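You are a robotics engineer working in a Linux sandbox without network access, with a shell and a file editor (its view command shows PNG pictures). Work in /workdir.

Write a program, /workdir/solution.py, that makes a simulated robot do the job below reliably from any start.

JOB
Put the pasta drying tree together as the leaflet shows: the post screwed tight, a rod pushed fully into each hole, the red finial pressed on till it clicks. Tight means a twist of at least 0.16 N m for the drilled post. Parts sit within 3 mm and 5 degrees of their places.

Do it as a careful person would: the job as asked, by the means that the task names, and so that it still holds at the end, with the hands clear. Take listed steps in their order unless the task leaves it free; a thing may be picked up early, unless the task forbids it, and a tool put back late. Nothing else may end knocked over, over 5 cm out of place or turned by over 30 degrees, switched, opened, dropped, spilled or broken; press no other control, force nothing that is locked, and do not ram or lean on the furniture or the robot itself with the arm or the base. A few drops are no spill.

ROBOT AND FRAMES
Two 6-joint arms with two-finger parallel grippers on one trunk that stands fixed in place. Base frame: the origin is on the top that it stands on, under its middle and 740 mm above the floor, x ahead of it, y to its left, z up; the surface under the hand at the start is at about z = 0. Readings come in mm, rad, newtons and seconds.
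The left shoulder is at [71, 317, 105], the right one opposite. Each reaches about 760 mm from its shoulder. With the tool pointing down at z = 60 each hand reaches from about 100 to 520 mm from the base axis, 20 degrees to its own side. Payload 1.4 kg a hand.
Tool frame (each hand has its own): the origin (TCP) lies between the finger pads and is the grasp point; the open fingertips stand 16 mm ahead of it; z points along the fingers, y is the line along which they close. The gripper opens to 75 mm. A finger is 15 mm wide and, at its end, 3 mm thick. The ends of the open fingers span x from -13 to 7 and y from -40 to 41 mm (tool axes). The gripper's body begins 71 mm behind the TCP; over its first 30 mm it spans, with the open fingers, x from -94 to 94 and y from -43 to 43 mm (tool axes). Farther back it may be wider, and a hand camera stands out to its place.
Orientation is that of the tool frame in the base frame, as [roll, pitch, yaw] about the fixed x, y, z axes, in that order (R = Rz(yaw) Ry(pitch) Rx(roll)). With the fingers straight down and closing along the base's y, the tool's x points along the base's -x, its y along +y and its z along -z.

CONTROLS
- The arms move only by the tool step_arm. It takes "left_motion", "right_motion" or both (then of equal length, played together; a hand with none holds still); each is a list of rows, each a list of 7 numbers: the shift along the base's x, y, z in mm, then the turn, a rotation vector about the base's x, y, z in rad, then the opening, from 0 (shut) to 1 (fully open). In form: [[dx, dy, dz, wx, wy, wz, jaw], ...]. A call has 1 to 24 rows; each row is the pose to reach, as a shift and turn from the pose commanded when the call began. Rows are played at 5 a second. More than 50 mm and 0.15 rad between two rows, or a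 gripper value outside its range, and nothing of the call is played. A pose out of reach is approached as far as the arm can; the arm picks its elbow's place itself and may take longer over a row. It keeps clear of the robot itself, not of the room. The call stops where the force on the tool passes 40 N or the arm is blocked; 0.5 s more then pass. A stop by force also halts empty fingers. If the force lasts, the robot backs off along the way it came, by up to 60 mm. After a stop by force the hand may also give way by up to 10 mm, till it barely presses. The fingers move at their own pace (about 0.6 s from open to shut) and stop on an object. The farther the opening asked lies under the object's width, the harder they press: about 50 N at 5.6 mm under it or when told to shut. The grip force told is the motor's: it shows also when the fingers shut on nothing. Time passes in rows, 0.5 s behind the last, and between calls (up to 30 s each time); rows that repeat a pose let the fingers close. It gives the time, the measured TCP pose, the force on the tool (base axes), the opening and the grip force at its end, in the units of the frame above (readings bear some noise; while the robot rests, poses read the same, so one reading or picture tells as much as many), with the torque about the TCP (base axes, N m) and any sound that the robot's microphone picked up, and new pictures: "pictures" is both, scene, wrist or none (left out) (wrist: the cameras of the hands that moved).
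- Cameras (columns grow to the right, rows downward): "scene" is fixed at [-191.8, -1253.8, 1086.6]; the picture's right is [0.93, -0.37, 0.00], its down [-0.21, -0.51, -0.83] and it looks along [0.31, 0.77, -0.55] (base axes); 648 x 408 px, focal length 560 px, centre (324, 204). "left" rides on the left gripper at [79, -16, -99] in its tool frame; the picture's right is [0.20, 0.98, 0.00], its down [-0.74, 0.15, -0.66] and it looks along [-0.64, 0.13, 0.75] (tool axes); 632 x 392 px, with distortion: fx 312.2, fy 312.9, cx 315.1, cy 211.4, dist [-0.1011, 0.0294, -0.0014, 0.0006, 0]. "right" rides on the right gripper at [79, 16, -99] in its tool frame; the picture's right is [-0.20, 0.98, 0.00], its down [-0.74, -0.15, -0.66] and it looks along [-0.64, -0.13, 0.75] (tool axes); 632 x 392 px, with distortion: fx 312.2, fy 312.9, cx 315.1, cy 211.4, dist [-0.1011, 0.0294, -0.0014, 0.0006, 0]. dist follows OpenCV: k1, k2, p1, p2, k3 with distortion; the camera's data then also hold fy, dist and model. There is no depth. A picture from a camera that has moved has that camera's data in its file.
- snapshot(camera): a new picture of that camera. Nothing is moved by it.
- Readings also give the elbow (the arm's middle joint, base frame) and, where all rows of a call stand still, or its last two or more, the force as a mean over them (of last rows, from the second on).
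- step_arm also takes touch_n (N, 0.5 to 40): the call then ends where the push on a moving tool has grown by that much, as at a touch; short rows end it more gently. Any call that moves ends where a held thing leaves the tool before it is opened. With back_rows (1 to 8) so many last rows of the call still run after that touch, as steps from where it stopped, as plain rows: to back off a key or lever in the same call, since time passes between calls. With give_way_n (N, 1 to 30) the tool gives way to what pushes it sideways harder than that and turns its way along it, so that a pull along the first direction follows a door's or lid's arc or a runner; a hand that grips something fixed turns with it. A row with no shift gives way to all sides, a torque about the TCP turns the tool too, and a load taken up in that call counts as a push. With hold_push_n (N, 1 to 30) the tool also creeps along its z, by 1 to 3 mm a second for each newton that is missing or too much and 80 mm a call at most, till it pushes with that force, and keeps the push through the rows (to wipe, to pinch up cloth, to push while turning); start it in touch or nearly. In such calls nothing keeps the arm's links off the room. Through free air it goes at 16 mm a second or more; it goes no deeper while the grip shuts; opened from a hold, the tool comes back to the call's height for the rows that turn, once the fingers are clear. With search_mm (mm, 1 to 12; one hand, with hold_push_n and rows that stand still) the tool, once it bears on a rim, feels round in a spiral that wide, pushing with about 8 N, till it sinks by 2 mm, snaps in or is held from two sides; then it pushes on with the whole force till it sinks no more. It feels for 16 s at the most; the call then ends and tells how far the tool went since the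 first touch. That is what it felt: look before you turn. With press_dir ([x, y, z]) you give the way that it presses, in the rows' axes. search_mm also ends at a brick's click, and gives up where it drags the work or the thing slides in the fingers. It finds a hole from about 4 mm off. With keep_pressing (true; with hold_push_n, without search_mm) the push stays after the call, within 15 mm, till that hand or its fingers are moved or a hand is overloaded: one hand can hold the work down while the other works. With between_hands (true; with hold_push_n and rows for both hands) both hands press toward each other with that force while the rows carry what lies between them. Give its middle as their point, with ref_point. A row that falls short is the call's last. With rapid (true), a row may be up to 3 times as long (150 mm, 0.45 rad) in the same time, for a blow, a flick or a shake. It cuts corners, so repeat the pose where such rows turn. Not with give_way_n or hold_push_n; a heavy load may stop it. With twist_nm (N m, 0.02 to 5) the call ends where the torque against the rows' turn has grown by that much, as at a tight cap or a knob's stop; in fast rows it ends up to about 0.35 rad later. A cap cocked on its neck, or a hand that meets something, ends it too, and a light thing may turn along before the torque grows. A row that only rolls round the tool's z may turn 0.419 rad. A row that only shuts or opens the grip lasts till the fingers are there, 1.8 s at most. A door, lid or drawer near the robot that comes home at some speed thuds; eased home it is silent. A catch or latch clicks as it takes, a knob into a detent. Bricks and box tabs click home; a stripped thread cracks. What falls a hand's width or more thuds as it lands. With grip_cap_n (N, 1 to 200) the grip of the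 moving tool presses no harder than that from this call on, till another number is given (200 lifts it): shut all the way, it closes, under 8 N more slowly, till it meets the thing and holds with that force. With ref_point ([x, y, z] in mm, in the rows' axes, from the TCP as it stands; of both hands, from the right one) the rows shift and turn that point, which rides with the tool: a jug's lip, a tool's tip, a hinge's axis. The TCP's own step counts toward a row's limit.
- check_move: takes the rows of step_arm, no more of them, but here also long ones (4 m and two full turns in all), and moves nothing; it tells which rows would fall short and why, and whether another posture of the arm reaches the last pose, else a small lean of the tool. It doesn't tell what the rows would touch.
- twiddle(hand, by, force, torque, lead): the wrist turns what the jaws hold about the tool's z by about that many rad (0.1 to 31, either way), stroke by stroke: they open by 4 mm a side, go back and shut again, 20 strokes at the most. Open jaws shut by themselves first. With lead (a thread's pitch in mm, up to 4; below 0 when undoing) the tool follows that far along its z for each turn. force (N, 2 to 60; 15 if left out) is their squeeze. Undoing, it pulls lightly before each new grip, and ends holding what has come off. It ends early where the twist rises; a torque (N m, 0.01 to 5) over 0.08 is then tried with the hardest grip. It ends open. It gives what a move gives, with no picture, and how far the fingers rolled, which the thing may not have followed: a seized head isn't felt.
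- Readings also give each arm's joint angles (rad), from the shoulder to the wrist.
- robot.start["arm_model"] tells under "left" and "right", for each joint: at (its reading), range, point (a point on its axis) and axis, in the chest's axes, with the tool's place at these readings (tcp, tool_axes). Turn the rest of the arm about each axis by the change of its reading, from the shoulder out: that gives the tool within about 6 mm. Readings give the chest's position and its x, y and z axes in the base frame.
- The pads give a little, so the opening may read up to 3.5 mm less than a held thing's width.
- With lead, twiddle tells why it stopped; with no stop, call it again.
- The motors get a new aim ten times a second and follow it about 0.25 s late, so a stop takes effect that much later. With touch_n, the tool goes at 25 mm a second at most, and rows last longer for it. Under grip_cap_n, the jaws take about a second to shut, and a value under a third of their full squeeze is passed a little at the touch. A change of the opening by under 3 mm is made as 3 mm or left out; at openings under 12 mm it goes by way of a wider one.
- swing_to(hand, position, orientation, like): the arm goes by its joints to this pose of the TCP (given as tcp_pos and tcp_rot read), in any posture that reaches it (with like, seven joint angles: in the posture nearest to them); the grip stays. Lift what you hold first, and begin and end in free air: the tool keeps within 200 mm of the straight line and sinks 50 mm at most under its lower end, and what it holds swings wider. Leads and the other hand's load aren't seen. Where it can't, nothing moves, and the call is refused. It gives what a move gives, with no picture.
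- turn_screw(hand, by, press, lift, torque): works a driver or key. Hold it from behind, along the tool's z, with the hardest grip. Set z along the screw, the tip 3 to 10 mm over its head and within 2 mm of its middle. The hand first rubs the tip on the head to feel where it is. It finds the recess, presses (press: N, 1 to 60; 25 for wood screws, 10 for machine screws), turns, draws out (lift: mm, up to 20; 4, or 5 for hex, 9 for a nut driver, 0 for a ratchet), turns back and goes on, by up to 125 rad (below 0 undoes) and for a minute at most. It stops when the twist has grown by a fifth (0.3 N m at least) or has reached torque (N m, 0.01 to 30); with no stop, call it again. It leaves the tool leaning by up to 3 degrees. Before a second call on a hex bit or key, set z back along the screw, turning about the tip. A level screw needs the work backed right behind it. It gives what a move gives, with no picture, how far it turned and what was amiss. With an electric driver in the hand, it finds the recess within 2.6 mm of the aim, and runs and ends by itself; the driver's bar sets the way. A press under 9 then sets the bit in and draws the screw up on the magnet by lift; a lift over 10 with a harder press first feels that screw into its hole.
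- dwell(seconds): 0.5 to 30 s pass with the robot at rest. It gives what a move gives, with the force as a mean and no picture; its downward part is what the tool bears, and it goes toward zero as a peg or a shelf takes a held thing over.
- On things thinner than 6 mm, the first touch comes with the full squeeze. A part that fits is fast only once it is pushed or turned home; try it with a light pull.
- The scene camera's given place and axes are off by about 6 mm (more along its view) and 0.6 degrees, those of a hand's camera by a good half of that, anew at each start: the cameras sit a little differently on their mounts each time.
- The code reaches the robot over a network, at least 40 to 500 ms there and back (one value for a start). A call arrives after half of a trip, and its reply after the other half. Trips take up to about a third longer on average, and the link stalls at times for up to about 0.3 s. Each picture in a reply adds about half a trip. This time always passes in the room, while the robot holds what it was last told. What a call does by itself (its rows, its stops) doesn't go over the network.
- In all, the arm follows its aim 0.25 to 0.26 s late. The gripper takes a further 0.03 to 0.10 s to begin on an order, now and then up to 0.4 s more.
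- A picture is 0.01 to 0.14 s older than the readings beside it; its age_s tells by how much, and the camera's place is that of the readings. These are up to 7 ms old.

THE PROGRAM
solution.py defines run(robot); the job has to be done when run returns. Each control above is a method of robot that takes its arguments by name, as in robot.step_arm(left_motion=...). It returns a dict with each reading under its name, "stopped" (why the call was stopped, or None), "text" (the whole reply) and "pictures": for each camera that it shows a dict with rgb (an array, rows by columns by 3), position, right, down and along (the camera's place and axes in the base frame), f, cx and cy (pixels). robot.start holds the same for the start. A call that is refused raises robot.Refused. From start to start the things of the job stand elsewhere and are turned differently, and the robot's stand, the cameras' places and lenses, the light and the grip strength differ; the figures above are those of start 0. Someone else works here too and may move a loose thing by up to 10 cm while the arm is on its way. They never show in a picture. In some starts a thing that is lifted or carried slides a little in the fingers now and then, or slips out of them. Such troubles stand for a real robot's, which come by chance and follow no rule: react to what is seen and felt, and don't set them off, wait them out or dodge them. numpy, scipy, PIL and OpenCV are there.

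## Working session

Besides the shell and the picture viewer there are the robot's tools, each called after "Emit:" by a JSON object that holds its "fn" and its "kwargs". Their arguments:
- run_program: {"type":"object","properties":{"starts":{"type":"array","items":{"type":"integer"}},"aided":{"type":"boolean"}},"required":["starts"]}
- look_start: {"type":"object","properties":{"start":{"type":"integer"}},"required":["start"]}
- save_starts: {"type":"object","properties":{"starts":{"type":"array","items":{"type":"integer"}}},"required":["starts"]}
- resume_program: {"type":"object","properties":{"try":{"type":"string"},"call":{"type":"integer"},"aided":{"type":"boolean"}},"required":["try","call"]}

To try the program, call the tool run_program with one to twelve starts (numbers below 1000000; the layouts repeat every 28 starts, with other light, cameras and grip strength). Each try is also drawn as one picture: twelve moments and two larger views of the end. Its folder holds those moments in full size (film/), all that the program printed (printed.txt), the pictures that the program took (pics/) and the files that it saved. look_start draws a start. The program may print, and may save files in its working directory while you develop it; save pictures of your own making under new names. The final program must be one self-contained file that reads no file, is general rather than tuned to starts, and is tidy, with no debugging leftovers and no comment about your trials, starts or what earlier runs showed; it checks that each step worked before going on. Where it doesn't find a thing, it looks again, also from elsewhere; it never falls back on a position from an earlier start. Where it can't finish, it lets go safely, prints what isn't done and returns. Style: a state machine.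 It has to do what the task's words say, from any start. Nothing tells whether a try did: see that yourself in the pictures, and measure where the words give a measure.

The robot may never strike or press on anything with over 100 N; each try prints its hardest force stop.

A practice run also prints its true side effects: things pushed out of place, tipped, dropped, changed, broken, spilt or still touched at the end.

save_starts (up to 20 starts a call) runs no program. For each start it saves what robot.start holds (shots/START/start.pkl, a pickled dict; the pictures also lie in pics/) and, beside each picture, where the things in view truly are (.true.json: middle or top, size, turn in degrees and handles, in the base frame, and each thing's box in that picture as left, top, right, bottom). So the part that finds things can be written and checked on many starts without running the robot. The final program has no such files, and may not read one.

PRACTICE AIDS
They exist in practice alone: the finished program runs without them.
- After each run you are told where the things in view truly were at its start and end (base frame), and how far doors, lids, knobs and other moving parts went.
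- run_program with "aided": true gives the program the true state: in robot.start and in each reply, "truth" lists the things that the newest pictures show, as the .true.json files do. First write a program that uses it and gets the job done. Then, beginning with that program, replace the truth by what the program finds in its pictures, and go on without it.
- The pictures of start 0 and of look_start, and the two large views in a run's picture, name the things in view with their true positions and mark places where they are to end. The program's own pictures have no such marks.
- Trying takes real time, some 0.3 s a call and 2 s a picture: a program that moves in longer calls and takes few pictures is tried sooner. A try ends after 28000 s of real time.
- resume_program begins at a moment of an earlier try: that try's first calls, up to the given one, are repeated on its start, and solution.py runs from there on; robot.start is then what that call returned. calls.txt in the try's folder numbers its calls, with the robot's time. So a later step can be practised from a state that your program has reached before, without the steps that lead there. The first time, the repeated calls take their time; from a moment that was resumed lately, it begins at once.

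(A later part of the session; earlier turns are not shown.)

```bash
cd /workdir && cat src/g_hands.py src/h_tree.py
```

```text
# ------------------------------------------------------- what the hands can do

ASIDE = {h: np.array([0.7 * SIDE[h], -0.45, 0.15, 1.15, 0, 0]) for h in HANDS}
TABLE_SPOTS = np.array([[x, y, 15] for x in (140, 350, 560) for y in range(-660, 700, 220) if (x, y) != (140, 0)], float)

# A way to take a part: how much it is disliked, the tool's pose in the part's axes,
# the step back in tool axes from which the hand comes, and the opening with which it comes.
Grasp = collections.namedtuple("Grasp", "cost T back jaw")


def crosswise(along, around, pitch, depth):
    """A tool pose across a cylinder, in the cylinder's axes; the camera is towards its lower end.

    The tool points the way around, dips by pitch towards that end, and has the axis depth ahead of its TCP."""
    z = level(around)
    return backed(pose(np.column_stack([-EZ, np.cross(EZ, z), z]) @ rot(EY * pitch), EZ * along), depth)


def elevation(out):
    return np.arcsin(out[2])


def nearer_hand(point):
    return min(HANDS, key=lambda hand: norm(point - ARM_BASE[hand]))


class Hands:
    """Planned moves, looks and grasps."""

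    def __init__(self, robot):
        self.rig = Rig(robot)
        self.arms, self.world, self.vacated = self.rig.arms, World(self.rig), []

    def carrier(self, part):
        return next((hand for hand in HANDS if self.arms[hand].part is part), None)

    def go(self, hand, q, jaw=None, oust=True, **allow):
        """Moves through free air; with oust, the other hand makes way if it must and can."""
        if q is None:
            raise Trouble(f"the {hand} arm can't reach")
        self.withdraw(hand)
        allow["width"] = max(self.arms[hand].width, jaw or 0)
        other, path = OTHER[hand], None
        if oust and (other not in self.rig.touching or self.arms[other].jaw):
            if self.world.gaps(hand, q, **allow) >= min(25, self.world.gaps(hand, q, other=NOTHING, **allow)):
                path = self.world.route(hand, q, 300, **allow)
            if path is None:
                self.go(other, ASIDE[other], oust=False)
        if path is None:
            path = self.world.route(hand, q, 2000, **allow)
        self.rig.follow(hand, path, 0.75 if self.arms[hand].part is POST else 1.0, jaw)

    def stand_aside(self, hand):
        if abs(self.arms[hand].q - ASIDE[hand]).max() > 0.1:
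            self.go(hand, ASIDE[hand])

    def slide(self, hand, T, pace=0.4, **options):
        self.rig.follow(hand, self.world.straight(hand, self.arms[hand].pose, T, spare=0.0), pace, **options)

    def look(self, hand):
        view = self.rig.look(hand)
        view.screens = self.world.screens(hand)
        return view

    def look_at(self, hand, points, distance, dislike, touch=()):
        arm = self.arms[hand]
        self.withdraw(hand)
        self.go(hand, self.world.viewpoint(hand, points, distance, dislike, touch), None if arm.part else OPEN, False)
        view = self.look(hand)
        view.screens += arm.part.capsules(arm.pose @ arm.grip) if arm.part else []
        return view

    def search(self, finder, near):
        """Looks over the table, ever farther from a place, till finder makes something of the views."""
        spots = TABLE_SPOTS + self.world.random.normal(0, 30, TABLE_SPOTS.shape) * [1, 1, 0]
        spots = [near * [1, 1, 0]] * 3 + sorted(spots, key=lambda spot: norm(spot - near))
        free = [hand for hand in HANDS if hand not in self.rig.touching and not self.arms[hand].part]
        views = []
        for i, spot in enumerate(spots):
            hand = min(free, key=lambda h: norm(spot - ARM_BASE[h]))
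            if OTHER[hand] in free:
                self.stand_aside(OTHER[hand])
            out = unit(EZ + 0.45 * level(2.1 * i))
            q = self.world.viewpoint(hand, spot + 70 * ring(5), 300, lambda o: 2 * angle(o, out))
            if q is not None:
                self.go(hand, q, OPEN)
                views.append(self.look(hand))
            if views and i in (2, 7, 14, len(spots) - 1):
                found = finder(views)
                if found:
                    return found
        raise Trouble("a part is nowhere to be seen")

    def close_on(self, hand, part, T, grasp):
        """Advances from the step back to a pose and grips there."""
        arm = self.arms[hand]
        arm.grasp = grasp
        self.rig.touching.add(hand)
        self.slide(hand, T, 0.3)
        self.rig.set_jaw(hand, 0)
        if not arm.holds(part):
            raise Trouble(f"the {hand} hand missed the {part.name}")

    def let_go(self, hand):
        arm = self.arms[hand]
        self.rig.set_jaw(hand, arm.grasp.jaw if arm.grasp else OPEN)
        arm.carry()

    def leave(self, hand, grasp):
        """Lets go of a part that its seat now bears; grasp tells the way out."""
        arm = self.arms[hand]
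        arm.carry()
        arm.grasp = grasp
        self.rig.relax(hand)
        self.let_go(hand)

    def withdraw(self, hand):
        """Backs out of a grasp, turning a little if the straight way is shut. After a failure the next try goes less far."""
        arm = self.arms[hand]
        if arm.grasp is None:
            return
        clear, ways = arm.pose @ pose(p=arm.grasp.back), []
        for size in np.linspace(0, 0.4, 80):
            turn = self.world.random.normal(0, size, 3) * [1, 0.6, 0.3]
            path = self.world.straight(hand, arm.pose, clear @ pose(rot(turn)), spare=0.0)
            if path is not None:
                gap = self.world.gaps(hand, path, held=NOTHING, touch=["table", "post", "rod"], floor=0).min()
                ways.append((min(gap, 6) - 10 * norm(turn), path))
        arm.grasp = arm.grasp._replace(back=0.6 * arm.grasp.back)
        self.rig.follow(hand, max(ways, key=lambda way: way[0], default=(0, None))[1], 0.5, rest=0)
        arm.grasp = None
        self.rig.touching.discard(hand)

    def plan_pick(self, hand, part, T, grasps, neighbours):
        """The best liked grasp that a hand can make on a lying part, with its fingers clear of the neighbours."""
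        best = None
        for grasp in sorted(grasps, key=lambda g: g.cost):
            if best and best.cost <= grasp.cost:
                break
            allow = dict(width=grasp.jaw, held=NOTHING, other=NOTHING, touch=["table", "loose " + part.name])
            path = self.world.approach(hand, T @ grasp.T, grasp.back, 6, 0.05, floor=0, **allow)
            if path is not None:
                centres, radii = arm_spheres(hand, path, grasp.jaw)
                cost = grasp.cost + max(0, 3 - (capsule_gaps(centres, neighbours) - radii).min()) / 2
                cost += max(0, 12 - self.world.gaps(hand, path, floor=25, **allow).min()) / 3 + 20 * max(0, 0.1 - slack(path).min())
                best = min(best or grasp._replace(cost=cost), grasp._replace(cost=cost), key=lambda g: g.cost)
        return best

    def pick(self, hand, seen, part, grasp):
        """Takes up a lying part, after fitting it to a last look from close by."""
        arm, q = self.arms[hand], ik(hand, seen.T @ grasp.T @ pose(p=grasp.back))
        centres, radii = arm_spheres(hand, q, OPEN)
        self.go(hand, q, grasp.jaw, floor=min(35, (self.world.height(centres) - radii).min()))
        self.world.things.pop("loose " + part.name, None)
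        fit_together([seen, trusted(self.look(hand))], (8, 4, 2))
        if not seen.plain(0.6, 16):
            raise Trouble(f"the {part.name} isn't where it was")
        self.close_on(hand, part, seen.T @ grasp.T, grasp)
        arm.carry(part, part.centred(inv(arm.pose) @ seen.T))
        self.vacated += part.capsules(seen.T)
        arm.grasp = grasp._replace(back=(grasp.back + 60 * self.world.up @ arm.pose[:3, :3]) / 2)
        self.withdraw(hand)
        if not arm.holds(part):
            raise Trouble(f"the {part.name} didn't come along")

    def meetings(self, giver, grasps):
        """Random pairs of a pose of the giving hand and a grasp that the other hand can reach, the easiest first."""
        world, taker, arm = self.world, OTHER[giver], self.arms[giver]
        tools = random_turns(world.random, 100000)
        tools[:, :3, 3] = world.random.uniform([140, -420, 90], [520, 420, 460], (len(tools), 3))
        given = ik_all(giver, tools)
        easy = np.flatnonzero(world.within(giver, tools, given, 0.15))[:6000]
        easy = easy[world.gaps(giver, given[easy], OPEN, other=NOTHING) > 20].repeat(60)
        tools, given, choice = tools[easy], given[easy], world.random.integers(len(grasps), size=len(easy))
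        targets = tools @ arm.grip @ np.array([grasp.T for grasp in grasps])[choice]
        taken = ik_all(taker, targets)
        cost = sum(np.maximum(0, 0.4 - slack(q)) + 0.15 * q[:, 4] ** 2 for q in (given, taken))
        cost += 0.05 * abs((given - arm.q) * JOINT_COST).max(1) + tools[:, 2, 3] / 200 + abs(tools[:, 1, 3]) / 600
        cost += np.array([grasp.cost for grasp in grasps])[choice]
        easy = np.flatnonzero(world.within(taker, targets, taken, 0.15))
        return [(tools[i], grasps[choice[i]]) for i in easy[np.argsort(cost[easy])]]

    def plan_meeting(self, giver, offer):
        """Where the other hand can take a part over, by one of the grasps that offer() draws at random; None if nowhere."""
        world, taker, arm = self.world, OTHER[giver], self.arms[giver]

        def room(grasp):
            moments = [(0, 0, arm.width), (14, 0, arm.width)] + [(0, t, grasp.jaw) for t in np.linspace(0, 1, 7)]
            return min(tool_gap(giver, arm.width + eased, arm.grip @ grasp.T @ pose(p=t * grasp.back), width) for eased, t, width in moments)

        offers = [(grasp, room(grasp)) for grasp in (offer() for _ in range(600))]
        least = 4.5 if arm.part is FINIAL else 1.0
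        grasps = [grasp._replace(cost=grasp.cost + max(0, least + 5 - gap) / 6) for grasp, gap in offers if gap > least]
        for tool, grasp in self.meetings(giver, grasps) if grasps else ():
            giving = world.approach(giver, tool, -55 * EZ, 15, width=OPEN, held=NOTHING, other=NOTHING)
            taking = world.approach(taker, tool @ arm.grip @ grasp.T, grasp.back, 20, width=grasp.jaw, other=NOTHING)
            if giving is not None and taking is not None:
                palm = world.body(giver, giving[-1], arm.width, NOTHING)[:FIRST_FINGER_BALL]
                if world.gaps(taker, taking, grasp.jaw, other=palm).min() > 18:
                    return giving[-1], taking[0], grasp
        return None

    def hand_over(self, giver, given, waiting, grasp):
        taker = OTHER[giver]
        giving, taking = self.arms[giver], self.arms[taker]
        part = giving.part
        self.go(giver, given)
        self.go(taker, waiting, grasp.jaw, False)
        seen = self.in_hand(giver)
        fit_together([seen, trusted(self.look(giver))], (10, 6, 3, 2))
        theirs = loose(self.look(giver))
        seen = Body(part, seen.T if seen.plain() else giving.pose @ giving.grip, seen.spread / 2, seen.about, carrier=theirs)
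        fit_widely([seen, theirs, trusted(self.look(taker))], (8, 5, 3, 2, 1.5), 6 * np.vstack([np.eye(3), -np.eye(3)]))
        if not seen.plain():
            raise Trouble(f"the {part.name} isn't seen in the {giver} hand")
        self.rig.touching.add(giver)
        self.close_on(taker, part, seen.T @ grasp.T, grasp)
        taking.carry(part, part.centred(inv(taking.pose) @ seen.T))
        giving.carry()
        taking.grasp, giving.grasp = None, Grasp(0, None, -55 * EZ, part.width + 16)
        self.let_go(giver)
        self.withdraw(giver)
        self.rig.touching.clear()
        if not taking.holds(part):
            raise Trouble(f"the {part.name} was lost between the hands")

    def enter(self, hand, measure, sunk):
        """Pecks at a seat till the carried part has sunk into it: by sunk[0] at once, or by the next values after a drag or two.

        measure() tells the tool pose that puts the part on the seat's mouth, the way out, and the part's end in tool axes.
        Returns what it told last."""
        arm = self.arms[hand]
        arm.bias = np.zeros(6)

        def offset():
            mouth, out, end = told = measure()
            off = apply(arm.pose, end) - apply(mouth, end)
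            #: say('  off', _n(self.rig), across(off, out), 'depth', -off @ out)
            return told, across(off, out), -off @ out

        mouth, out, end = measure()
        for _ in range(8):
            arm.grasp = Grasp(0, None, 25 * out @ arm.pose[:3, :3], arm.width + 25)
            self.rig.creep(hand, shifted(mouth, 4 * out), out, end)
            (mouth, out, end), aside, depth = offset()
            if norm(aside) > 1.8:
                continue
            self.rig.touching.add(hand)
            self.rig.press(hand, out * (depth - 4) - aside / 2, [-2.5 * out], end)
            for least, drag in zip(sunk, (2.0, 3.0, None)):
                told, aside, depth = offset()
                if depth > least + np.clip(1.5 * norm(aside) - 2, 0, 3.5) and norm(aside) < 7:
                    return told
                if drag is None or norm(aside) > 5:
                    break
                self.rig.press(hand, np.zeros(3), [-unit(aside) * drag, np.zeros(3)], end)
            self.withdraw(hand)
            self.rig.shake_down(hand)
            mouth, out, end = measure()
        raise Trouble(f"the {arm.part.name} doesn't find its seat")

    def in_hand(self, hand):
        """The carried part as a body that may have slid between the pads."""
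        arm = self.arms[hand]
        if not arm.holds(arm.part):
            raise Trouble(f"the {arm.part.name} has slipped out")
        spread = [4, 0.8, 4, 0.08 if arm.part is FINIAL else 0.012, 0.08, 0.03]
        return Body(arm.part, arm.pose @ arm.grip, spread, inv(arm.grip)[:3, 3], pinched=arm.part is ROD)

    def lay_down(self, hand, avoid):
        """Sets the carried part on the table, as flat as the grip allows, clear of these capsules and best where a part has lain."""
        world, arm, options = self.world, self.arms[hand], []
        for _ in range(4000):
            T = pose(tool_axes(*world.random.uniform([-2, 0, -2.4], [2, 1.5, 2.4])), world.random.uniform([200, -500, 0], [470, 500, 0]))
            T = shifted(T, -world.up * (world.height(apply(T, arm.held[:, :3])) - arm.held[:, 3]).min())
            spots = apply(T, arm.held[:, :3])
            if world.reach(hand, T) is not None and capsule_gaps(spots, avoid).min() > 45:
                options.append(((world.height(spots) + capsule_gaps(spots, self.vacated) / 4).mean(), T))
        for _, T in sorted(options, key=lambda option: option[0]):
            back = 70 * world.up @ T[:3, :3]
            path = world.approach(hand, T, back, other=NOTHING, touch=["table"], floor=25)
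            if path is not None:
                self.go(hand, path[0])
                self.rig.touching.add(hand)
                arm.grasp = Grasp(0, None, back, arm.width + 20)
                self.slide(hand, T, 0.15)
                self.let_go(hand)
                return self.withdraw(hand)
        raise Trouble(f"no place to lay the {arm.part.name} down")


# ----------------------------------------------------------- working the tree

CROWN = pose(p=EZ * (POST_LENGTH + COLLAR_END))
POST_DEPTH, POST_BACK, POST_JAW = 4.0, -55 * EZ, 66.0
ROD_SLANT, ROD_TWIST, LONG_TAIL, ROD_JAW, FINIAL_JAW = 12 * DEG, 0.2, 64.0, 34.0, 58.0
PITCHES, GIVING_PITCH, UPRIGHT_PITCH = np.arange(-180, 180, 7.2) * DEG, -125 * DEG, 55 * DEG
ROUND_ABOUT = np.vstack([13 * ring(5), 26 * ring(9)])
HARDEST_PUSH, HARDEST_HEAVE, HOLDER_SHARE, TREE_WEIGHT = 34.0, 38.0, 0.78, 6.5


def lengthwise(around, tail=42.0):
    """The grasp for pushing a rod: nearly along it, with that much of its upper end between the fingers."""
    T = pose(rot(EZ * around), EZ * (ROD_LENGTH / 2 - tail)) @ FLIP @ pose(rot(-EY * ROD_SLANT)) @ pose(p=6 * EX)
    return Grasp(0.0, T, (tail + 30) * T[2, :3], ROD_JAW + 6)


def fit_to_push(grip):
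    """Whether a rod lies in the hand much as that grasp has it."""
    return angle(grip[:3, 2], lengthwise(0).T[2, :3]) < 0.15 and grip[2, 3] > 15


def on_finial(around, pitch, skew=0.0):
    return Grasp(0.0, crosswise(0, around, pitch, 8) @ pose(rot(EZ * skew)) @ pose(p=2 * EX), -50 * EZ, FINIAL_JAW)


def on_post(post, height, yaw, pitch):
    """A tool pose round the standing post; yaw is the tool's heading in the base frame."""
    return post @ crosswise(height, yaw - heading(post[:3, 0]), pitch, POST_DEPTH)


def tree_things(post, filled):
    return {"post": POST.capsules(post), "rods": [c for k in range(filled) for c in ROD.capsules(post @ seated_rod(k))]}


def wide_berth(post, spare=0):
    """A capsule round the tree, however it is turned."""
    return moved_capsule(post, capsule(EZ * 140, EZ * 230, ROD_LENGTH + spare))


class TreeWork(Hands):
    """Seeing, holding and turning the tree. The hand nearer to it is the holder, the other the pusher.

    filled counts the rods that are home; proud is how far the next one stands out, once it sticks in its hole."""

    def __init__(self, robot):
        super().__init__(robot)
        self.post, self.tight, self.filled, self.proud, self.crowned = None, False, 0, None, False
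        self.holder, self.pusher = HANDS

    def stood_up(self, post):
        return turned(post, turn_onto(post[:3, 2], self.world.up), apply(post, EZ * 150))

    def place_tree(self, post):
        post = self.stood_up(post)
        self.post = shifted(post, self.world.up * (FOOT_HEIGHT - self.world.height(post[:3, 3])))
        self.world.things.update(tree_things(self.post, self.filled))
        self.world.things["rod"] = [] if self.proud is None else ROD.capsules(self.post @ seated_rod(self.filled, self.proud))
        self.world.things["finial"] = FINIAL.capsules(self.post @ CROWN @ pose(p=8 * EZ)) if self.crowned else []

    def tree_bodies(self, turn=0.08):
        """The tree as bodies to fit, the post first."""
        post = Body(drilled(range(self.filled, HOLES)) if self.tight else POST, self.post, [4, 4, 3, 0.008, 0.008, turn], EZ * 150)
        rods = [Body(ROD, self.post @ seated_rod(k), [0.3, 0.3, 0.7, 0.018, 0.018, 0], -EZ * 60, carrier=post)
                for k in range(self.filled)]
        foot = Body(FOOT, self.post, [0.3, 0.3, 0.3 if self.tight else 5, 0, 0, 0], carrier=post)
        return [post, foot] + rods

    def see_tree(self, *views, swing=0.0):
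        """Corrects the tree's place, and its turn by as much as swing. Returns the fitted bodies."""
        bodies = self.tree_bodies(0.0 if swing else 0.08)[:2 if swing else None]
        fit_widely(bodies + [trusted(*views)], (12, 6, 3, 2, 1.5), ROUND_ABOUT)
        if not (bodies[0].plain(0.35 if swing else 0.55) or bodies[0].plain(0.7, 12)):
            raise Trouble("the tree isn't where it was")
        if swing:
            self.place_tree(self.best_turned(views, bodies[0].T, swing))
            return self.see_tree(*views)
        self.place_tree(bodies[0].T)
        return bodies

    def best_turned(self, views, post, swing):
        """The post's pose that agrees best with the views, of fits that start from turns up to swing."""
        results = []
        for turn in np.linspace(-swing, swing, 2 * int(swing / 0.12) + 1):
            self.place_tree(post @ pose(rot(EZ * turn)))
            bodies = self.tree_bodies()
            fit_together(bodies + [trusted(*views)], (12, 6, 3, 1.5))
            T = bodies[0].T
            score = sum(body.evidence() for body in bodies) - 8 * angle(T[:3, 0], post[:3, 0]) / swing ** 2
            if self.filled < HOLES:
                score += 10 * hole_contrast(views, T, [0.0], range(self.filled, HOLES))[0]
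            results.append((score, T))
        return max(results, key=lambda result: result[0])[1]

    def swing_path(self, hand, T):
        """The way to another pose for a hand whose open fingers are round the post; None if there is none."""
        arm = self.arms[hand]
        if arm.grasp is None or norm(apply(inv(self.post), arm.pose[:3, 3])[:2]) > 20:
            return None
        path = self.world.straight(hand, arm.pose, T, EZ * POST_DEPTH)
        return None if path is None or self.world.gaps(hand, path, touch=["post"], floor=25).min() < 4 else path

    def grip_post(self, hand, height, yaw, pitch):
        T = on_post(self.post, height, yaw, pitch)
        swing = self.swing_path(hand, T)
        if swing is None:
            self.go(hand, self.world.reach(hand, T @ pose(p=POST_BACK), 0.02), POST_JAW, floor=25)
        else:
            self.rig.follow(hand, swing, 0.9)
        self.see_tree(self.look(hand))
        self.close_on(hand, POST, on_post(self.post, height, yaw, pitch), Grasp(0, None, POST_BACK, POST_JAW))

    def plan_stroke(self, hand, wanted, drift, watched=False):
        """The grip from which a hand can draw the post aside by drift and turn it the farthest, clockwise above 0.

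        Unless it watches, the other hand stands aside. Returns the angle and the grip's height, yaw and pitch, or None."""
        world, way, plans = self.world, np.copysign(1, wanted), []
        yaws = heading(self.post[:3, 3] - ARM_BASE[hand]) + way * np.arange(1.7, -1.71, -0.1)
        mate = self.arms[OTHER[hand]]
        other = world.body(mate.hand, mate.q if watched else ASIDE[mate.hand], mate.width, NOTHING) + [0, 0, 0, 15]
        allow = dict(width=POST_JAW, held=NOTHING, other=other, touch=["post"], floor=25)
        for height, pitch in itertools.product((180, 225, 264), (0.1, 0.35, 0.6)):
            poses = [on_post(self.post, height, yaw, pitch) for yaw in yaws]
            qs = [None if world.reach(hand, shifted(T, drift), 0.1) is None else world.reach(hand, T, 0.1) for T in poses] + [None]
            for first, T in enumerate(poses):
                last = first
                while qs[last] is not None and (last - first - 1) / 10 < abs(wanted):
                    things = tree_things(self.post @ pose(rot(EZ * (yaws[last] - yaws[first]))), self.filled)
                    if (last - first) % 3 == 0 and world.gaps(hand, qs[last], things=things, **allow) < 6:
                        break
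                    last += 1
                if last > first:
                    turn = min(abs(wanted), (last - first - 1) / 10)
                    worth = turn - height / 3000 - pitch / 5 - 0.03 * max(q[4] ** 2 for q in qs[first:last])
                    plans.append((worth, way * turn, height, yaws[first], pitch))
        for _, turn, *place in sorted(plans, reverse=True):
            T = on_post(self.post, *place)
            if world.approach(hand, T, POST_BACK, 6, **allow) is not None or self.swing_path(hand, T) is not None:
                return turn, place
        return None

    def best_stroke(self, wanted, drift):
        """The empty hand that can make the most of a stroke, by preference the holder, and its plan."""
        plans = {hand: self.plan_stroke(hand, wanted, drift) for hand in HANDS if not self.arms[hand].part}
        if not any(plans.values()):
            raise Trouble("no room to turn the post")
        hand = max((h for h in plans if plans[h]), key=lambda h: abs(plans[h][0]) + 0.3 * (h == self.holder))
        return hand, plans[hand]

    def stroke(self, hand, plan, press, drift):
        """Turns the post while pressing it down and drawing it aside by drift."""
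        arm, (turn, place) = self.arms[hand], plan
        self.grip_post(hand, *place)
        start, up = arm.pose, self.world.up
        poses = [shifted(turned(start, rot(-up * turn * t), apply(start, EZ * POST_DEPTH)), t * drift)
                 for t in np.linspace(0, 1, 5 + int(abs(turn) / 0.1))]
        self.rig.follow(hand, ik_all(hand, np.array(poses)), 0.8 if norm(drift) < 10 * abs(turn) else 0.3, push=(-up * press, EZ * POST_DEPTH))
        self.rig.lean({hand: (ik(hand, shifted(arm.pose, up * ((start - arm.pose)[:3, 3] @ up))), np.zeros(3), np.zeros(3))})
        self.place_tree(arm.pose @ inv(start) @ self.post)
        self.let_go(hand)

    def shift_tree(self, turn, drift):
        """Turns and slides the tree by one stroke, with its weight taken off the foot."""
        hand, plan = self.best_stroke(turn, drift)
        self.stand_aside(OTHER[hand])
        self.stroke(hand, plan, -TREE_WEIGHT - self.filled * ROD.weight, drift)
        self.see_tree(self.look(hand), swing=0.5)

    def plan_push(self, post, grip):
        """The strongest way to push a rod into the next hole.

        Returns the force that it allows, the holder's height, yaw and pitch, and the rod's turn about itself."""
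        world, k = self.world, self.filled
        hole, things = post @ hole_frame(k), tree_things(post, k)
        out, holds, pushes = hole[:3, 2], [], []
        allow = dict(held=NOTHING, other=NOTHING, things=things, floor=35)
        for around in np.arange(0, 360, 15) * DEG:
            paths = [world.approach(self.pusher, post @ seated_rod(k) @ pose(rot(EZ * (around + twist))) @ inv(grip),
                                    back * grip[:3, 2], margin, spare, width=width, **allow)
                     for twist, back, margin, spare, width in [(0, LONG_TAIL + 26, 8, 0.1, ROD_JAW)] +
                     [(side * ROD_TWIST, HOLE_DEPTH, 4, 0.02, ROD.width) for side in (-1, 1)]]
            if all(path is not None for path in paths):
                force = min(world.strength(self.pusher, q, -out, grip[:3, 3]) for q in paths[0][1:])
                pushes.append((force, 3 * slack(paths[0]).min(), np.vstack(paths), around))
        allow.update(things=tree_things(post, k + 1), touch=["post"], floor=25)
        for yaw, (rise, pitch) in itertools.product(np.arange(-100, 101, 10) * DEG + heading(out),
                                                    [(18, 0.0), (20, 0.17), (23, 0.35)] if pushes else []):
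            place = min(hole_mouth(k)[2] + rise, POST_LENGTH - 7), yaw, pitch
            T = on_post(post, *place)
            path = world.approach(self.holder, T, POST_BACK, 3, 0.1, width=POST_JAW, **allow)
            room = 0 if path is None else world.gaps(self.holder, path[-1], POST.width, **allow)[0]
            if room > 1:
                force = world.strength(self.holder, path[-1], out, apply(inv(T), hole[:3, 3])) / HOLDER_SHARE
                force = min(force, 22 / max(abs(out @ level(yaw)), 0.1))
                holds.append((force, 3 * slack(path).min() + 1.5 * min(room, 4.5), world.body(self.holder, path[-1], POST_JAW, NOTHING), place))

        def worth(pair):
            return min(pair[0][0], pair[1][0], HARDEST_PUSH) + sum(0.03 * force + ease for force, ease, _, _ in pair)

        for push, hold in sorted(itertools.product(pushes, holds), key=worth, reverse=True)[:60]:
            if world.gaps(self.pusher, push[2], ROD_JAW, NOTHING, hold[2], floor=0, things={}).min() > 8:
                return min(push[0], hold[0], HARDEST_PUSH), hold[3], push[3]
        return 0.0, None, None

    def plan_crown(self, hand, grip):
        """The easiest tool pose that puts the finial in its place with this grip; None if there is none."""
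        world, plans = self.world, []
        for turn in np.arange(0, 360, 10) * DEG:
            T = self.post @ CROWN @ pose(rot(EZ * turn)) @ inv(grip)
            paths = [world.approach(hand, T, back, 8, 0.1, width=FINIAL_JAW, held=NOTHING, other=NOTHING, touch=["post"])
                     for back in (40 * world.up @ T[:3, :3], -40 * EZ)]
            if all(path is not None for path in paths):
                plans.append((min(slack(np.vstack(paths)).min(), 0.4) - 0.2 * abs(paths[0][0, 4]), T))
        return max(plans, key=lambda plan: plan[0], default=(0, None))[1]

    def crowning_pitches(self, hand):
        """The pitches of the grips with which this hand can set the finial on, with something to spare."""
        fits = [self.plan_crown(hand, inv(on_finial(0, pitch).T)) is not None for pitch in PITCHES]
        return PITCHES[ndimage.binary_erosion(fits)]

    def watching_place(self, hand, poses, *sight):
        """A viewpoint that leaves the other hand room for these poses; None if there is none."""
        self.world.things["sweep"] = [moved_capsule(T, capsule(WRIST[:3], [x, 0, -100], 55)) for T in poses for x in (-60, 65)]
        watch = self.world.viewpoint(hand, *sight)
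        del self.world.things["sweep"]
        return watch

    def plan_press(self, top):
        """The strongest way to press down on a point with shut fingertips: force, hand, tool axes and fingertip."""
        world, plans, hull = self.world, [], np.vstack(finger_hulls(0)[:2])
        for hand, yaw, pitch, roll in itertools.product(HANDS, np.arange(-1.3, 1.31, 0.1), np.arange(0.6, 1.5, 0.08), np.arange(-2, 2.1, 0.2)):
            axes = tool_axes(heading(top - ARM_BASE[hand]) + yaw, pitch, roll)
            tip = hull[(hull @ axes[2] + hull[:, 2] / 20).argmin()]
            T = pose(axes, top - axes @ tip)
            q = world.reach(hand, T, 0.1) if tip[2] > 0 else None
            if q is not None:
                plans.append((world.strength(hand, q, -world.up, tip), hand, T, tip))
        for force, hand, T, tip in sorted(plans, key=lambda plan: -plan[0]):
            if world.approach(hand, T, 25 * world.up @ T[:3, :3], 12, width=20, other=NOTHING, touch=["finial"]) is not None:
                return min(force, HARDEST_PUSH), hand, T[:3, :3], tip
        raise Trouble("the finial's top is out of reach")
```

```bash
cd /workdir && sed -n 296,396p src/i_job.py; cat src/d_survey.py src/f_world.py
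```

```text
                grips.append(self.rod_grip(hand, view))
            camera = trusted(view)
            camera.views[0].screens = view.screens + ROD.capsules(arm.pose @ grips[-1])
            fit_together(bodies + [camera], (10, 6, 3, 2, 1.5, 1))
            if not bodies[0].plain():
                raise Trouble("the next hole isn't seen")
            gaping.append(gapes(view, bodies[0].T @ hole_frame(k)))
            #: V > 2 and say('   tip in tool', rod_ends(grips[-1])[0], 'hole', apply(bodies[0].T, hole_mouth(k)), heading((bodies[0].T @ hole_frame(k))[:3, 2]) / DEG)
            return bodies[0].T @ ready @ inv(grips[-1]), (bodies[0].T @ ready)[:3, 2], rod_ends(grips[-1])[0]

        self.go(hand, self.world.reach(hand, self.post @ ready @ pose(p=25 * EZ) @ inv(arm.grip), 0.02), floor=35)
        aligned, out, tip = self.enter(hand, measure, (2.0, 1.2, 0.3))
        if gaping[-1]:
            raise Trouble("the rod's tip is beside the hole")
        self.entry = aligned[:3, :3], out, tip, FREE_DEPTH
        return self.push_rod

    def regrip_rod(self):
        """Takes a fresh grip on a rod that sticks half way, with its end close to the palm."""
        hand, grasp = self.pusher, lengthwise(self.around, LONG_TAIL)
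        grasp = grasp._replace(back=grasp.back * 0.95)
        T = self.post @ seated_rod(self.filled, self.proud)
        self.go(hand, self.world.reach(hand, T @ grasp.T @ pose(p=grasp.back), 0.0), grasp.jaw, floor=35)
        seated = self.see_rod(self.look(hand))[1]
        T = T if seated is None else seated @ pose(p=self.proud * EZ)
        self.close_on(hand, ROD, T @ grasp.T, grasp)
        tool = self.arms[hand].pose
        self.entry = tool[:3, :3], T[:3, 2], apply(inv(tool), rod_ends(T)[0]), HOLE_DEPTH - self.proud
        self.needed += 5
        return self.push_rod

    def push_rod(self):
        """Pushes the rod against the holder, harder and harder till it moves and then till it stops.

        Twisting it to and fro eases it in. Near the bottom of the hole that could work it loose, so there it goes straight."""
        pusher, holder, patient = self.arms[self.pusher], self.arms[self.holder], self.setbacks[self.stage()] < 3
        axes, out, tip, first = self.entry
        held, point = holder.q, apply(inv(holder.pose) @ pusher.pose, tip)
        axes, out = holder.pose[:3, :3].T @ axes, out @ holder.pose[:3, :3]
        force, depth, sliding = 8.0, first, None if self.proud is None else self.needed
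        twisting, near_bottom = depth < HOLE_DEPTH - 13, HOLE_DEPTH - (5.5 if patient else 2.0)

        def pushes(push, twist=0.0):
            twisted, way = rot(out * twist) @ axes, holder.pose[:3, :3] @ out
            q = ik(self.pusher, holder.pose @ pose(twisted, point - out * (depth - first) - twisted @ tip))
            if q is None:
                raise Trouble("the rod is out of reach")
            return {self.pusher: (q, -way * push, tip), self.holder: (held, way * push * HOLDER_SHARE, point)}

        for _ in range(30):
            self.rig.jiggle([pushes(force if row in (4, 8) else min(force, self.allowed), side * ROD_TWIST * twisting)
                             for row, side in enumerate((0, 0, 1, 1, -1, -1, 1, 1, -1, -1, 0))])
            tool, way = inv(holder.pose) @ pusher.pose, holder.pose[:3, :3] @ out
            astray = norm(across(tool[:3, 3] + axes @ tip - point, out))
            #: LOG.append('%.0f%s%.0f' % (force, ':' if twisting else '=', first + (point - apply(tool, tip)) @ out) + ('(%.0f)' % astray) * int(astray > 4) + ('[%.1f]' % (pusher.force @ way)) * int(pusher.force @ way < 2))
            if astray > 15:
                break
            gain = first + (point - apply(tool, tip)) @ out - depth
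            depth += gain
            if patient and not sliding and gain > 3 and pusher.force @ way < SLACK_FORCE:
                #: say('  push', *LOG); LOG.clear()
                self.rig.lean(pushes(0.0))
                self.slide(self.pusher, shifted(pusher.pose, (depth + 20) * way), 0.2)
                raise Trouble("the rod has no hold in its hole")
            if sliding or depth > first + 7:
                sliding = self.needed = force if gain > 1.2 or not sliding else sliding
                self.proud, pusher.grasp = max(HOLE_DEPTH - depth, 0), lengthwise(0, LONG_TAIL)
                pusher.carry()
            utmost = min(1.4 * self.allowed, HARDEST_HEAVE) if sliding else self.allowed
            home = depth > HOLE_DEPTH - 4 and force >= sliding + 6
            stuck = gain < 0.5 and force >= utmost and (twisting or depth > near_bottom)
            if home or stuck or depth > HOLE_DEPTH + 6:
                break
            twisting = depth < (near_bottom if gain < 1.2 and not twisting else HOLE_DEPTH - 13)
            if gain < 7:
                force = min(force + 3, utmost)
        #: say('  push', *LOG, 'H', (holder.pose - fk(self.holder, held))[:3, 3]); LOG.clear()
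        if not sliding:
            self.rig.lean(pushes(3.0))
            raise Trouble("the rod doesn't go in")
        self.rig.relax(*HANDS)
        self.let_go(self.pusher)
        self.withdraw(self.pusher)
        self.let_go(self.holder)
        return self.check_rod

    def see_rod(self, view):
        """Fits the tree with the rod that sticks in the next hole.

        Returns the post's pose, the rod's as if it were home, and how far it stands out; None for what doesn't show."""
        bodies, halfway = self.tree_bodies(), 14.0
        rod = Body(ROD_SIDES, self.post @ seated_rod(self.filled, halfway), [0.3, 0.3, 0, 0.03, 0.03, 0], -EZ * 74, carrier=bodies[0])
        fit_together(bodies + [rod, trusted(view)], (12, 6, 3, 2, 1.5))
        if not bodies[0].plain(0.5):
            raise Trouble("the tree isn't where it was")
        if gapes(view, bodies[0].T @ hole_frame(self.filled)):
            return bodies[0].T, None, None
        screens = view.screens + [c for body in bodies for c in body.part.capsules(body.T)]
        points, normal, offset, distinct = end_offsets(view, rod.T, 20, screens)
        slides, proud = np.arange(-60, 61), None
        if rod.plain(0.4, 10) and (distinct > 0.5).any():


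# ------------------------------------------------------------ the first look

HOME = np.array([0, -0.2, -0.2, 1.35, 0, 0])
SURVEY = {
    "left": np.array([
        [0.77, 0.0, -0.53, 1.34, -0.22, 1.58], [0.62, 0.12, -0.02, 1.33, 0.49, 1.77],
        [0.03, -0.61, 0.26, 1.29, 0.68, 1.72], [-0.66, -0.57, 0.61, 1.19, 0.91, 1.65],
        [-0.85, -0.18, 0.85, 0.11, 1.03, 1.81], [-0.51, 0.26, 0.09, 0.9, 1.11, 1.21],
        [-0.54, 0.61, -1.08, 0.81, 0.6, 1.76], [-0.46, -0.42, 0.3, 1.28, -0.04, 1.25],
        [-0.91, -0.58, 0.71, 0.9, -0.01, -1.24], [-0.67, -0.41, -0.01, 1.17, 0.19, -1.62],
        [1.39, -0.01, -0.07, 1.25, -0.81, -1.82], [0.81, -0.56, 0.44, 1.27, -1.11, -1.1],
        [0.35, -0.29, -0.1, 1.41, -0.6, -1.18], [-0.1, 0.41, -0.12, 1.07, -1.06, -1.08],
        [0.41, 0.82, -1.06, 1.36, -1.11, -0.44], [1.01, -0.29, 0.24, 1.37, -0.51, 0.48]]),
    "right": np.array([
        [-0.99, -0.11, -0.12, 1.22, 0.27, -1.56], [-0.65, -0.65, -0.16, 1.34, -0.02, -1.69],
        [0.05, -0.47, 0.17, 1.35, -0.72, -1.64], [0.5, -0.01, 0.48, 0.56, -1.14, -1.8],
        [0.96, -0.33, 0.4, 1.16, -0.82, -1.64], [1.06, -0.22, -0.12, 1.37, -0.5, -1.28],
        [0.36, 0.49, -0.78, 1.34, 0.13, -1.73], [0.86, -0.69, 0.13, 1.3, 0.32, 1.25],
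        [0.39, -0.25, -0.12, 1.41, 0.12, 1.26], [0.52, -0.67, 0.25, 1.37, -0.3, 1.54],
        [-0.41, 0.41, -0.56, 1.33, 1.07, 1.84], [0.29, -0.42, 0.94, 0.26, 1.08, 1.48],
        [-0.23, -0.6, 0.86, 0.61, 1.04, 1.53], [-0.52, -0.65, 0.83, 1.09, 1.09, 1.1],
        [-0.98, -0.46, 0.76, 1.11, 0.87, 0.36], [-0.95, 0.07, 0.04, 1.13, 0.97, 0.05]]),
}


def survey(rig):
    """Takes both hand cameras through varied postures over the table; returns the shots."""
    shots = []
    for stop in [dict.fromkeys(HANDS, HOME)] + [dict(zip(HANDS, qs)) for qs in zip(*SURVEY.values())] + \
            [dict.fromkeys(HANDS, HOME)]:
        rig.play({h: rig.rows(h, np.linspace(rig.arms[h].q, stop[h], 6)[1:]) for h in HANDS})
        shots += [(h, arm.motors, arm.way, rig.look(h, 12)) for h, arm in rig.arms.items()]
    return shots


# ------------------------------------------------------------- planning moves

LOW_THINGS = 45.0
JOINT_COST = np.array([2.0, 2, 1.5, 1.3, 1.3, 1.2])


def clutter_spheres(points, heights):
    """Spheres round the clusters of spots that stand higher than the parts on the table."""
    points = points[(heights > LOW_THINGS + 25) & (norm(points[:, :2], axis=1) < 1000)]
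    points = points[(cdist(points, points) < 35).sum(1) > 2]
    kept = points[np.unique(np.round(points / 35), axis=0, return_index=True)[1]]
    return np.c_[kept, np.full(len(kept), 28.0)]


class World:
    """The table and what stands on it, for keeping the arms clear of them and of each other."""

    def __init__(self, rig):
        self.rig, self.arms = rig, rig.arms
        self.up, self.base = EZ, np.zeros(3)
        self.things = {}
        self.clutter = NOTHING
        self.random = np.random.default_rng(0)

    def height(self, points):
        return (points - self.base) @ self.up

    def body(self, hand, q, width, held):
        """An arm as spheres that the other one keeps off, its links by a wider berth than its tool."""
        centres, radii = arm_spheres(hand, q, width, held)
        return np.c_[centres[0], radii + 10 * (np.arange(len(radii)) < FOREARM_MIDDLE)]

    def gaps(self, hand, qs, width=None, held=None, other=None, touch=(), floor=LOW_THINGS, things=None):
        """The least clearance of each posture. The fingers and their load may meet the things named in touch."""
        arm = self.arms[hand]
        centres, radii = arm_spheres(hand, qs, arm.width if width is None else width, arm.held if held is None else held)
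        gaps = self.height(centres) - floor
        if "table" in touch:
            gaps[:, FIRST_FINGER_BALL:] = 1e3
        for name, capsules in (self.things if things is None else things).items():
            part = slice(FIRST_FINGER_BALL if name in touch else None)
            gaps[:, part] = np.minimum(gaps[:, part], capsule_gaps(centres[:, part], capsules))
        gaps = np.minimum(gaps, capsule_gaps(centres, FIXTURES[:2]))
        tool = centres[:, FIRST_TOOL_BALL:]
        own = norm(tool[:, :, None] - centres[:, None, :FOREARM_MIDDLE], axis=-1) - radii[:FOREARM_MIDDLE]
        gaps[:, FIRST_TOOL_BALL:] = np.min([gaps[:, FIRST_TOOL_BALL:], capsule_gaps(tool, FIXTURES[2:]), own.min(-1)], 0)
        mate = self.arms[OTHER[hand]]
        balls = np.vstack([self.clutter, self.body(mate.hand, mate.q, mate.width, mate.held) if other is None else other])
        if len(balls):
            gaps = np.minimum(gaps, (cdist(centres.reshape(-1, 3), balls[:, :3]) - balls[:, 3]).min(1).reshape(gaps.shape))
        return (gaps - radii).min(1)

    def route(self, hand, goal, attempts, margin=18.0, **allow):
        """A path of joint angles that keeps clear, or None. If need be, random branches grow from both ends till they meet."""
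        ends = np.array([self.arms[hand].q, goal])
        tight = np.minimum(self.gaps(hand, ends, **allow) - 3, margin)
        if tight[1] < -6:
            return None

        def dense(a, b):
            return np.linspace(a, b, int(abs((b - a) * JOINT_COST).max() / 0.07) + 2)[1:]

        def free(qs):
            away = abs((qs[:, None] - ends) * JOINT_COST).max(2)
            wrist = chain(hand, qs * [0, 1, 1, 1, 1, 1])[0][:, 4, 0] - ARM_BASE[hand][0]
            return (wrist > 55) & (self.gaps(hand, qs, **allow) > np.minimum((tight + 20 * away).min(1), margin))

        def nearest(branches, q):
            return branches[norm((np.array([branch[-1] for branch in branches]) - q) * JOINT_COST, axis=1).argmin()]

        def shortened(stops):
            qs, path = np.vstack([dense(a, b) for a, b in zip(stops, stops[1:])]), stops[:1]
            while len(qs):
                far = next((i for i in range(len(qs) - 1, 0, -3) if free(dense(path[-1], qs[i])).all()), 0)
                path, qs = path + list(dense(path[-1], qs[far])), qs[far + 1:]
            return np.array(path[1:])

        seeds = np.vstack([ends, np.c_[ends[:, :1], [HOME[1:]] * 2], ends - [0, 0.35, 0.3, 0, 0, 0]])
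        sides, tip = [[[q]] for q in ends], goal
        for attempt in range(attempts):
            if tip is not None and free(dense(*(nearest(side, tip)[-1] for side in sides))).all():
                return shortened(nearest(sides[0], tip) + nearest(sides[1], tip)[::-1])
            target = self.random.normal(self.random.dirichlet(np.full(6, 0.3)) @ seeds, self.random.uniform(0, 0.2 + attempt ** 0.5 / 30))
            target = np.clip(target, Q_LOW + [0.2, 0.3, 0.6, 0.15, 0.3, 0.15], Q_HIGH - [0.2, 0.3, 0.15, 0.15, 0.3, 0.15])
            branch = nearest(sides[attempt % 2], target)
            qs = dense(branch[-1], target)
            count = np.r_[free(qs), False].argmin()
            tip = qs[count * 3 // 4] if count > 1 else None
            if tip is not None:
                sides[attempt % 2].append(branch + [tip])
        return None

    def within(self, hand, T, q, spare):
        """Whether postures keep something to spare to every limit."""
        wrist = (T @ WRIST)[..., :2] - ARM_BASE[hand][:2]
        return (abs(q[..., 4]) < 1.41 - spare) & (q[..., 2] > 2 * spare - 1.1) & (norm(wrist, axis=-1) > 70) & \
            (slack(q) > spare) & (slack(q - self.arms[hand].model.offset) > spare)

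    def reach(self, hand, T, spare=0.06, like=None):
        """Joint angles for a tool pose; None if it is out of reach."""
        q = ik(hand, T)
        return q if q is not None and self.within(hand, T, q, spare) and (like is None or abs(q - like).max() < 0.5) else None

    def straight(self, hand, A, B, about=(0, 0, 0), spare=0.02):
        """Joint angles that carry a point of the tool straight from pose A to pose B; None if out of reach."""
        turn, a, b = rotvec(B[:3, :3] @ A[:3, :3].T), apply(A, about), apply(B, about)
        path = []
        for t in np.linspace(0, 1, int(max(norm(b - a) / 12, norm(turn) / 0.06)) + 2)[1:]:
            q = self.reach(hand, shifted(turned(A, rot(t * turn), a), t * (b - a)), spare, path[-1] if path else None)
            if q is None:
                return None
            path.append(q)

    def approach(self, hand, T, back, margin=5.0, spare=0.08, **allow):
        """Joint angles from a step back, given in tool axes, up to a pose; None unless they are in reach and clear."""
        path = []
        for t in (0, 1, 0.5):
            path.append(self.reach(hand, T @ pose(p=t * back), spare))
            if path[-1] is None:
                return None
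        path = np.roll(path, -1, 0)
        return path if self.gaps(hand, path, **allow).min() > margin else None

    def strength(self, hand, q, way, point):
        """How hard a point of the tool can push this way, before the command lies too far off or out of range."""
        give = joint_torques(hand, q, way, point) / STIFFNESS
        shift, turn = np.split(jacobian(hand, q) @ give, 2)
        behind = shift - 80 * np.cross(turn, fk(hand, q)[:3, 2])
        offset = self.arms[hand].model.offset
        room = np.where(give > 0, COMMAND_HIGH - q + np.minimum(offset, 0), q - COMMAND_LOW - np.maximum(offset, 0)) - 0.02
        return min(55 / norm(behind), 80 / norm(shift), (room / np.maximum(abs(give), 1e-9)).min())

    def screens(self, hand):
        """What may stand between a hand's camera and the work: the other arm."""
        arm = self.arms[OTHER[hand]]
        centres, radii = arm_spheres(arm.hand, arm.q, arm.width)
        return list(np.c_[centres[0], centres[0], radii])

    def viewpoint(self, hand, points, distance, dislike, touch=()):
        """A clear posture from which the camera sees the points; dislike rates the direction from them to it."""
        arm, count = self.arms[hand], 40000
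        cameras = random_turns(self.random, count)
        out = -unit(np.einsum("nij,nj->ni", cameras[:, :3, :3], self.random.normal([0, -0.2, 1], [0.12, 0.08, 0], (count, 3))))
        far = 0.9 + self.random.exponential(0.3, count)
        cameras[:, :3, 3] = np.mean(points, 0) + out * distance * far[:, None]
        tools = cameras @ inv(arm.model.mount)
        qs = ik_all(hand, tools)
        cameras, out, far, qs = (a[self.within(hand, tools, qs, 0.1)] for a in (cameras, out, far, qs))
        seen = (points - cameras[:, None, :3, 3]) @ cameras[:, :3, :3]
        x, y = abs(seen[..., 0] / seen[..., 2]), seen[..., 1] / seen[..., 2]
        cut_off, behind_fingers = (x > 0.85) | (abs(y + 0.24) > 0.39), (x > 0.17) & (y > -0.2)
        cost = np.maximum(8 * cut_off, 3 * behind_fingers).mean(-1)
        cost += np.array([dislike(o) for o in out]) + 2 * far + 0.25 * abs((qs - arm.q) * JOINT_COST).max(1)
        screens = self.screens(hand) + [c for name, capsules in self.things.items() if name not in touch for c in capsules]
        best, least = None, np.inf
        for i in np.argsort(cost):
            if cost[i] < least:
                total = cost[i] + 5 * hidden(cameras[i, :3, 3], points, screens).mean()
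                if total < least and self.gaps(hand, qs[i], arm.width if arm.part else OPEN) > 22:
                    best, least = qs[i], total
        return best
```

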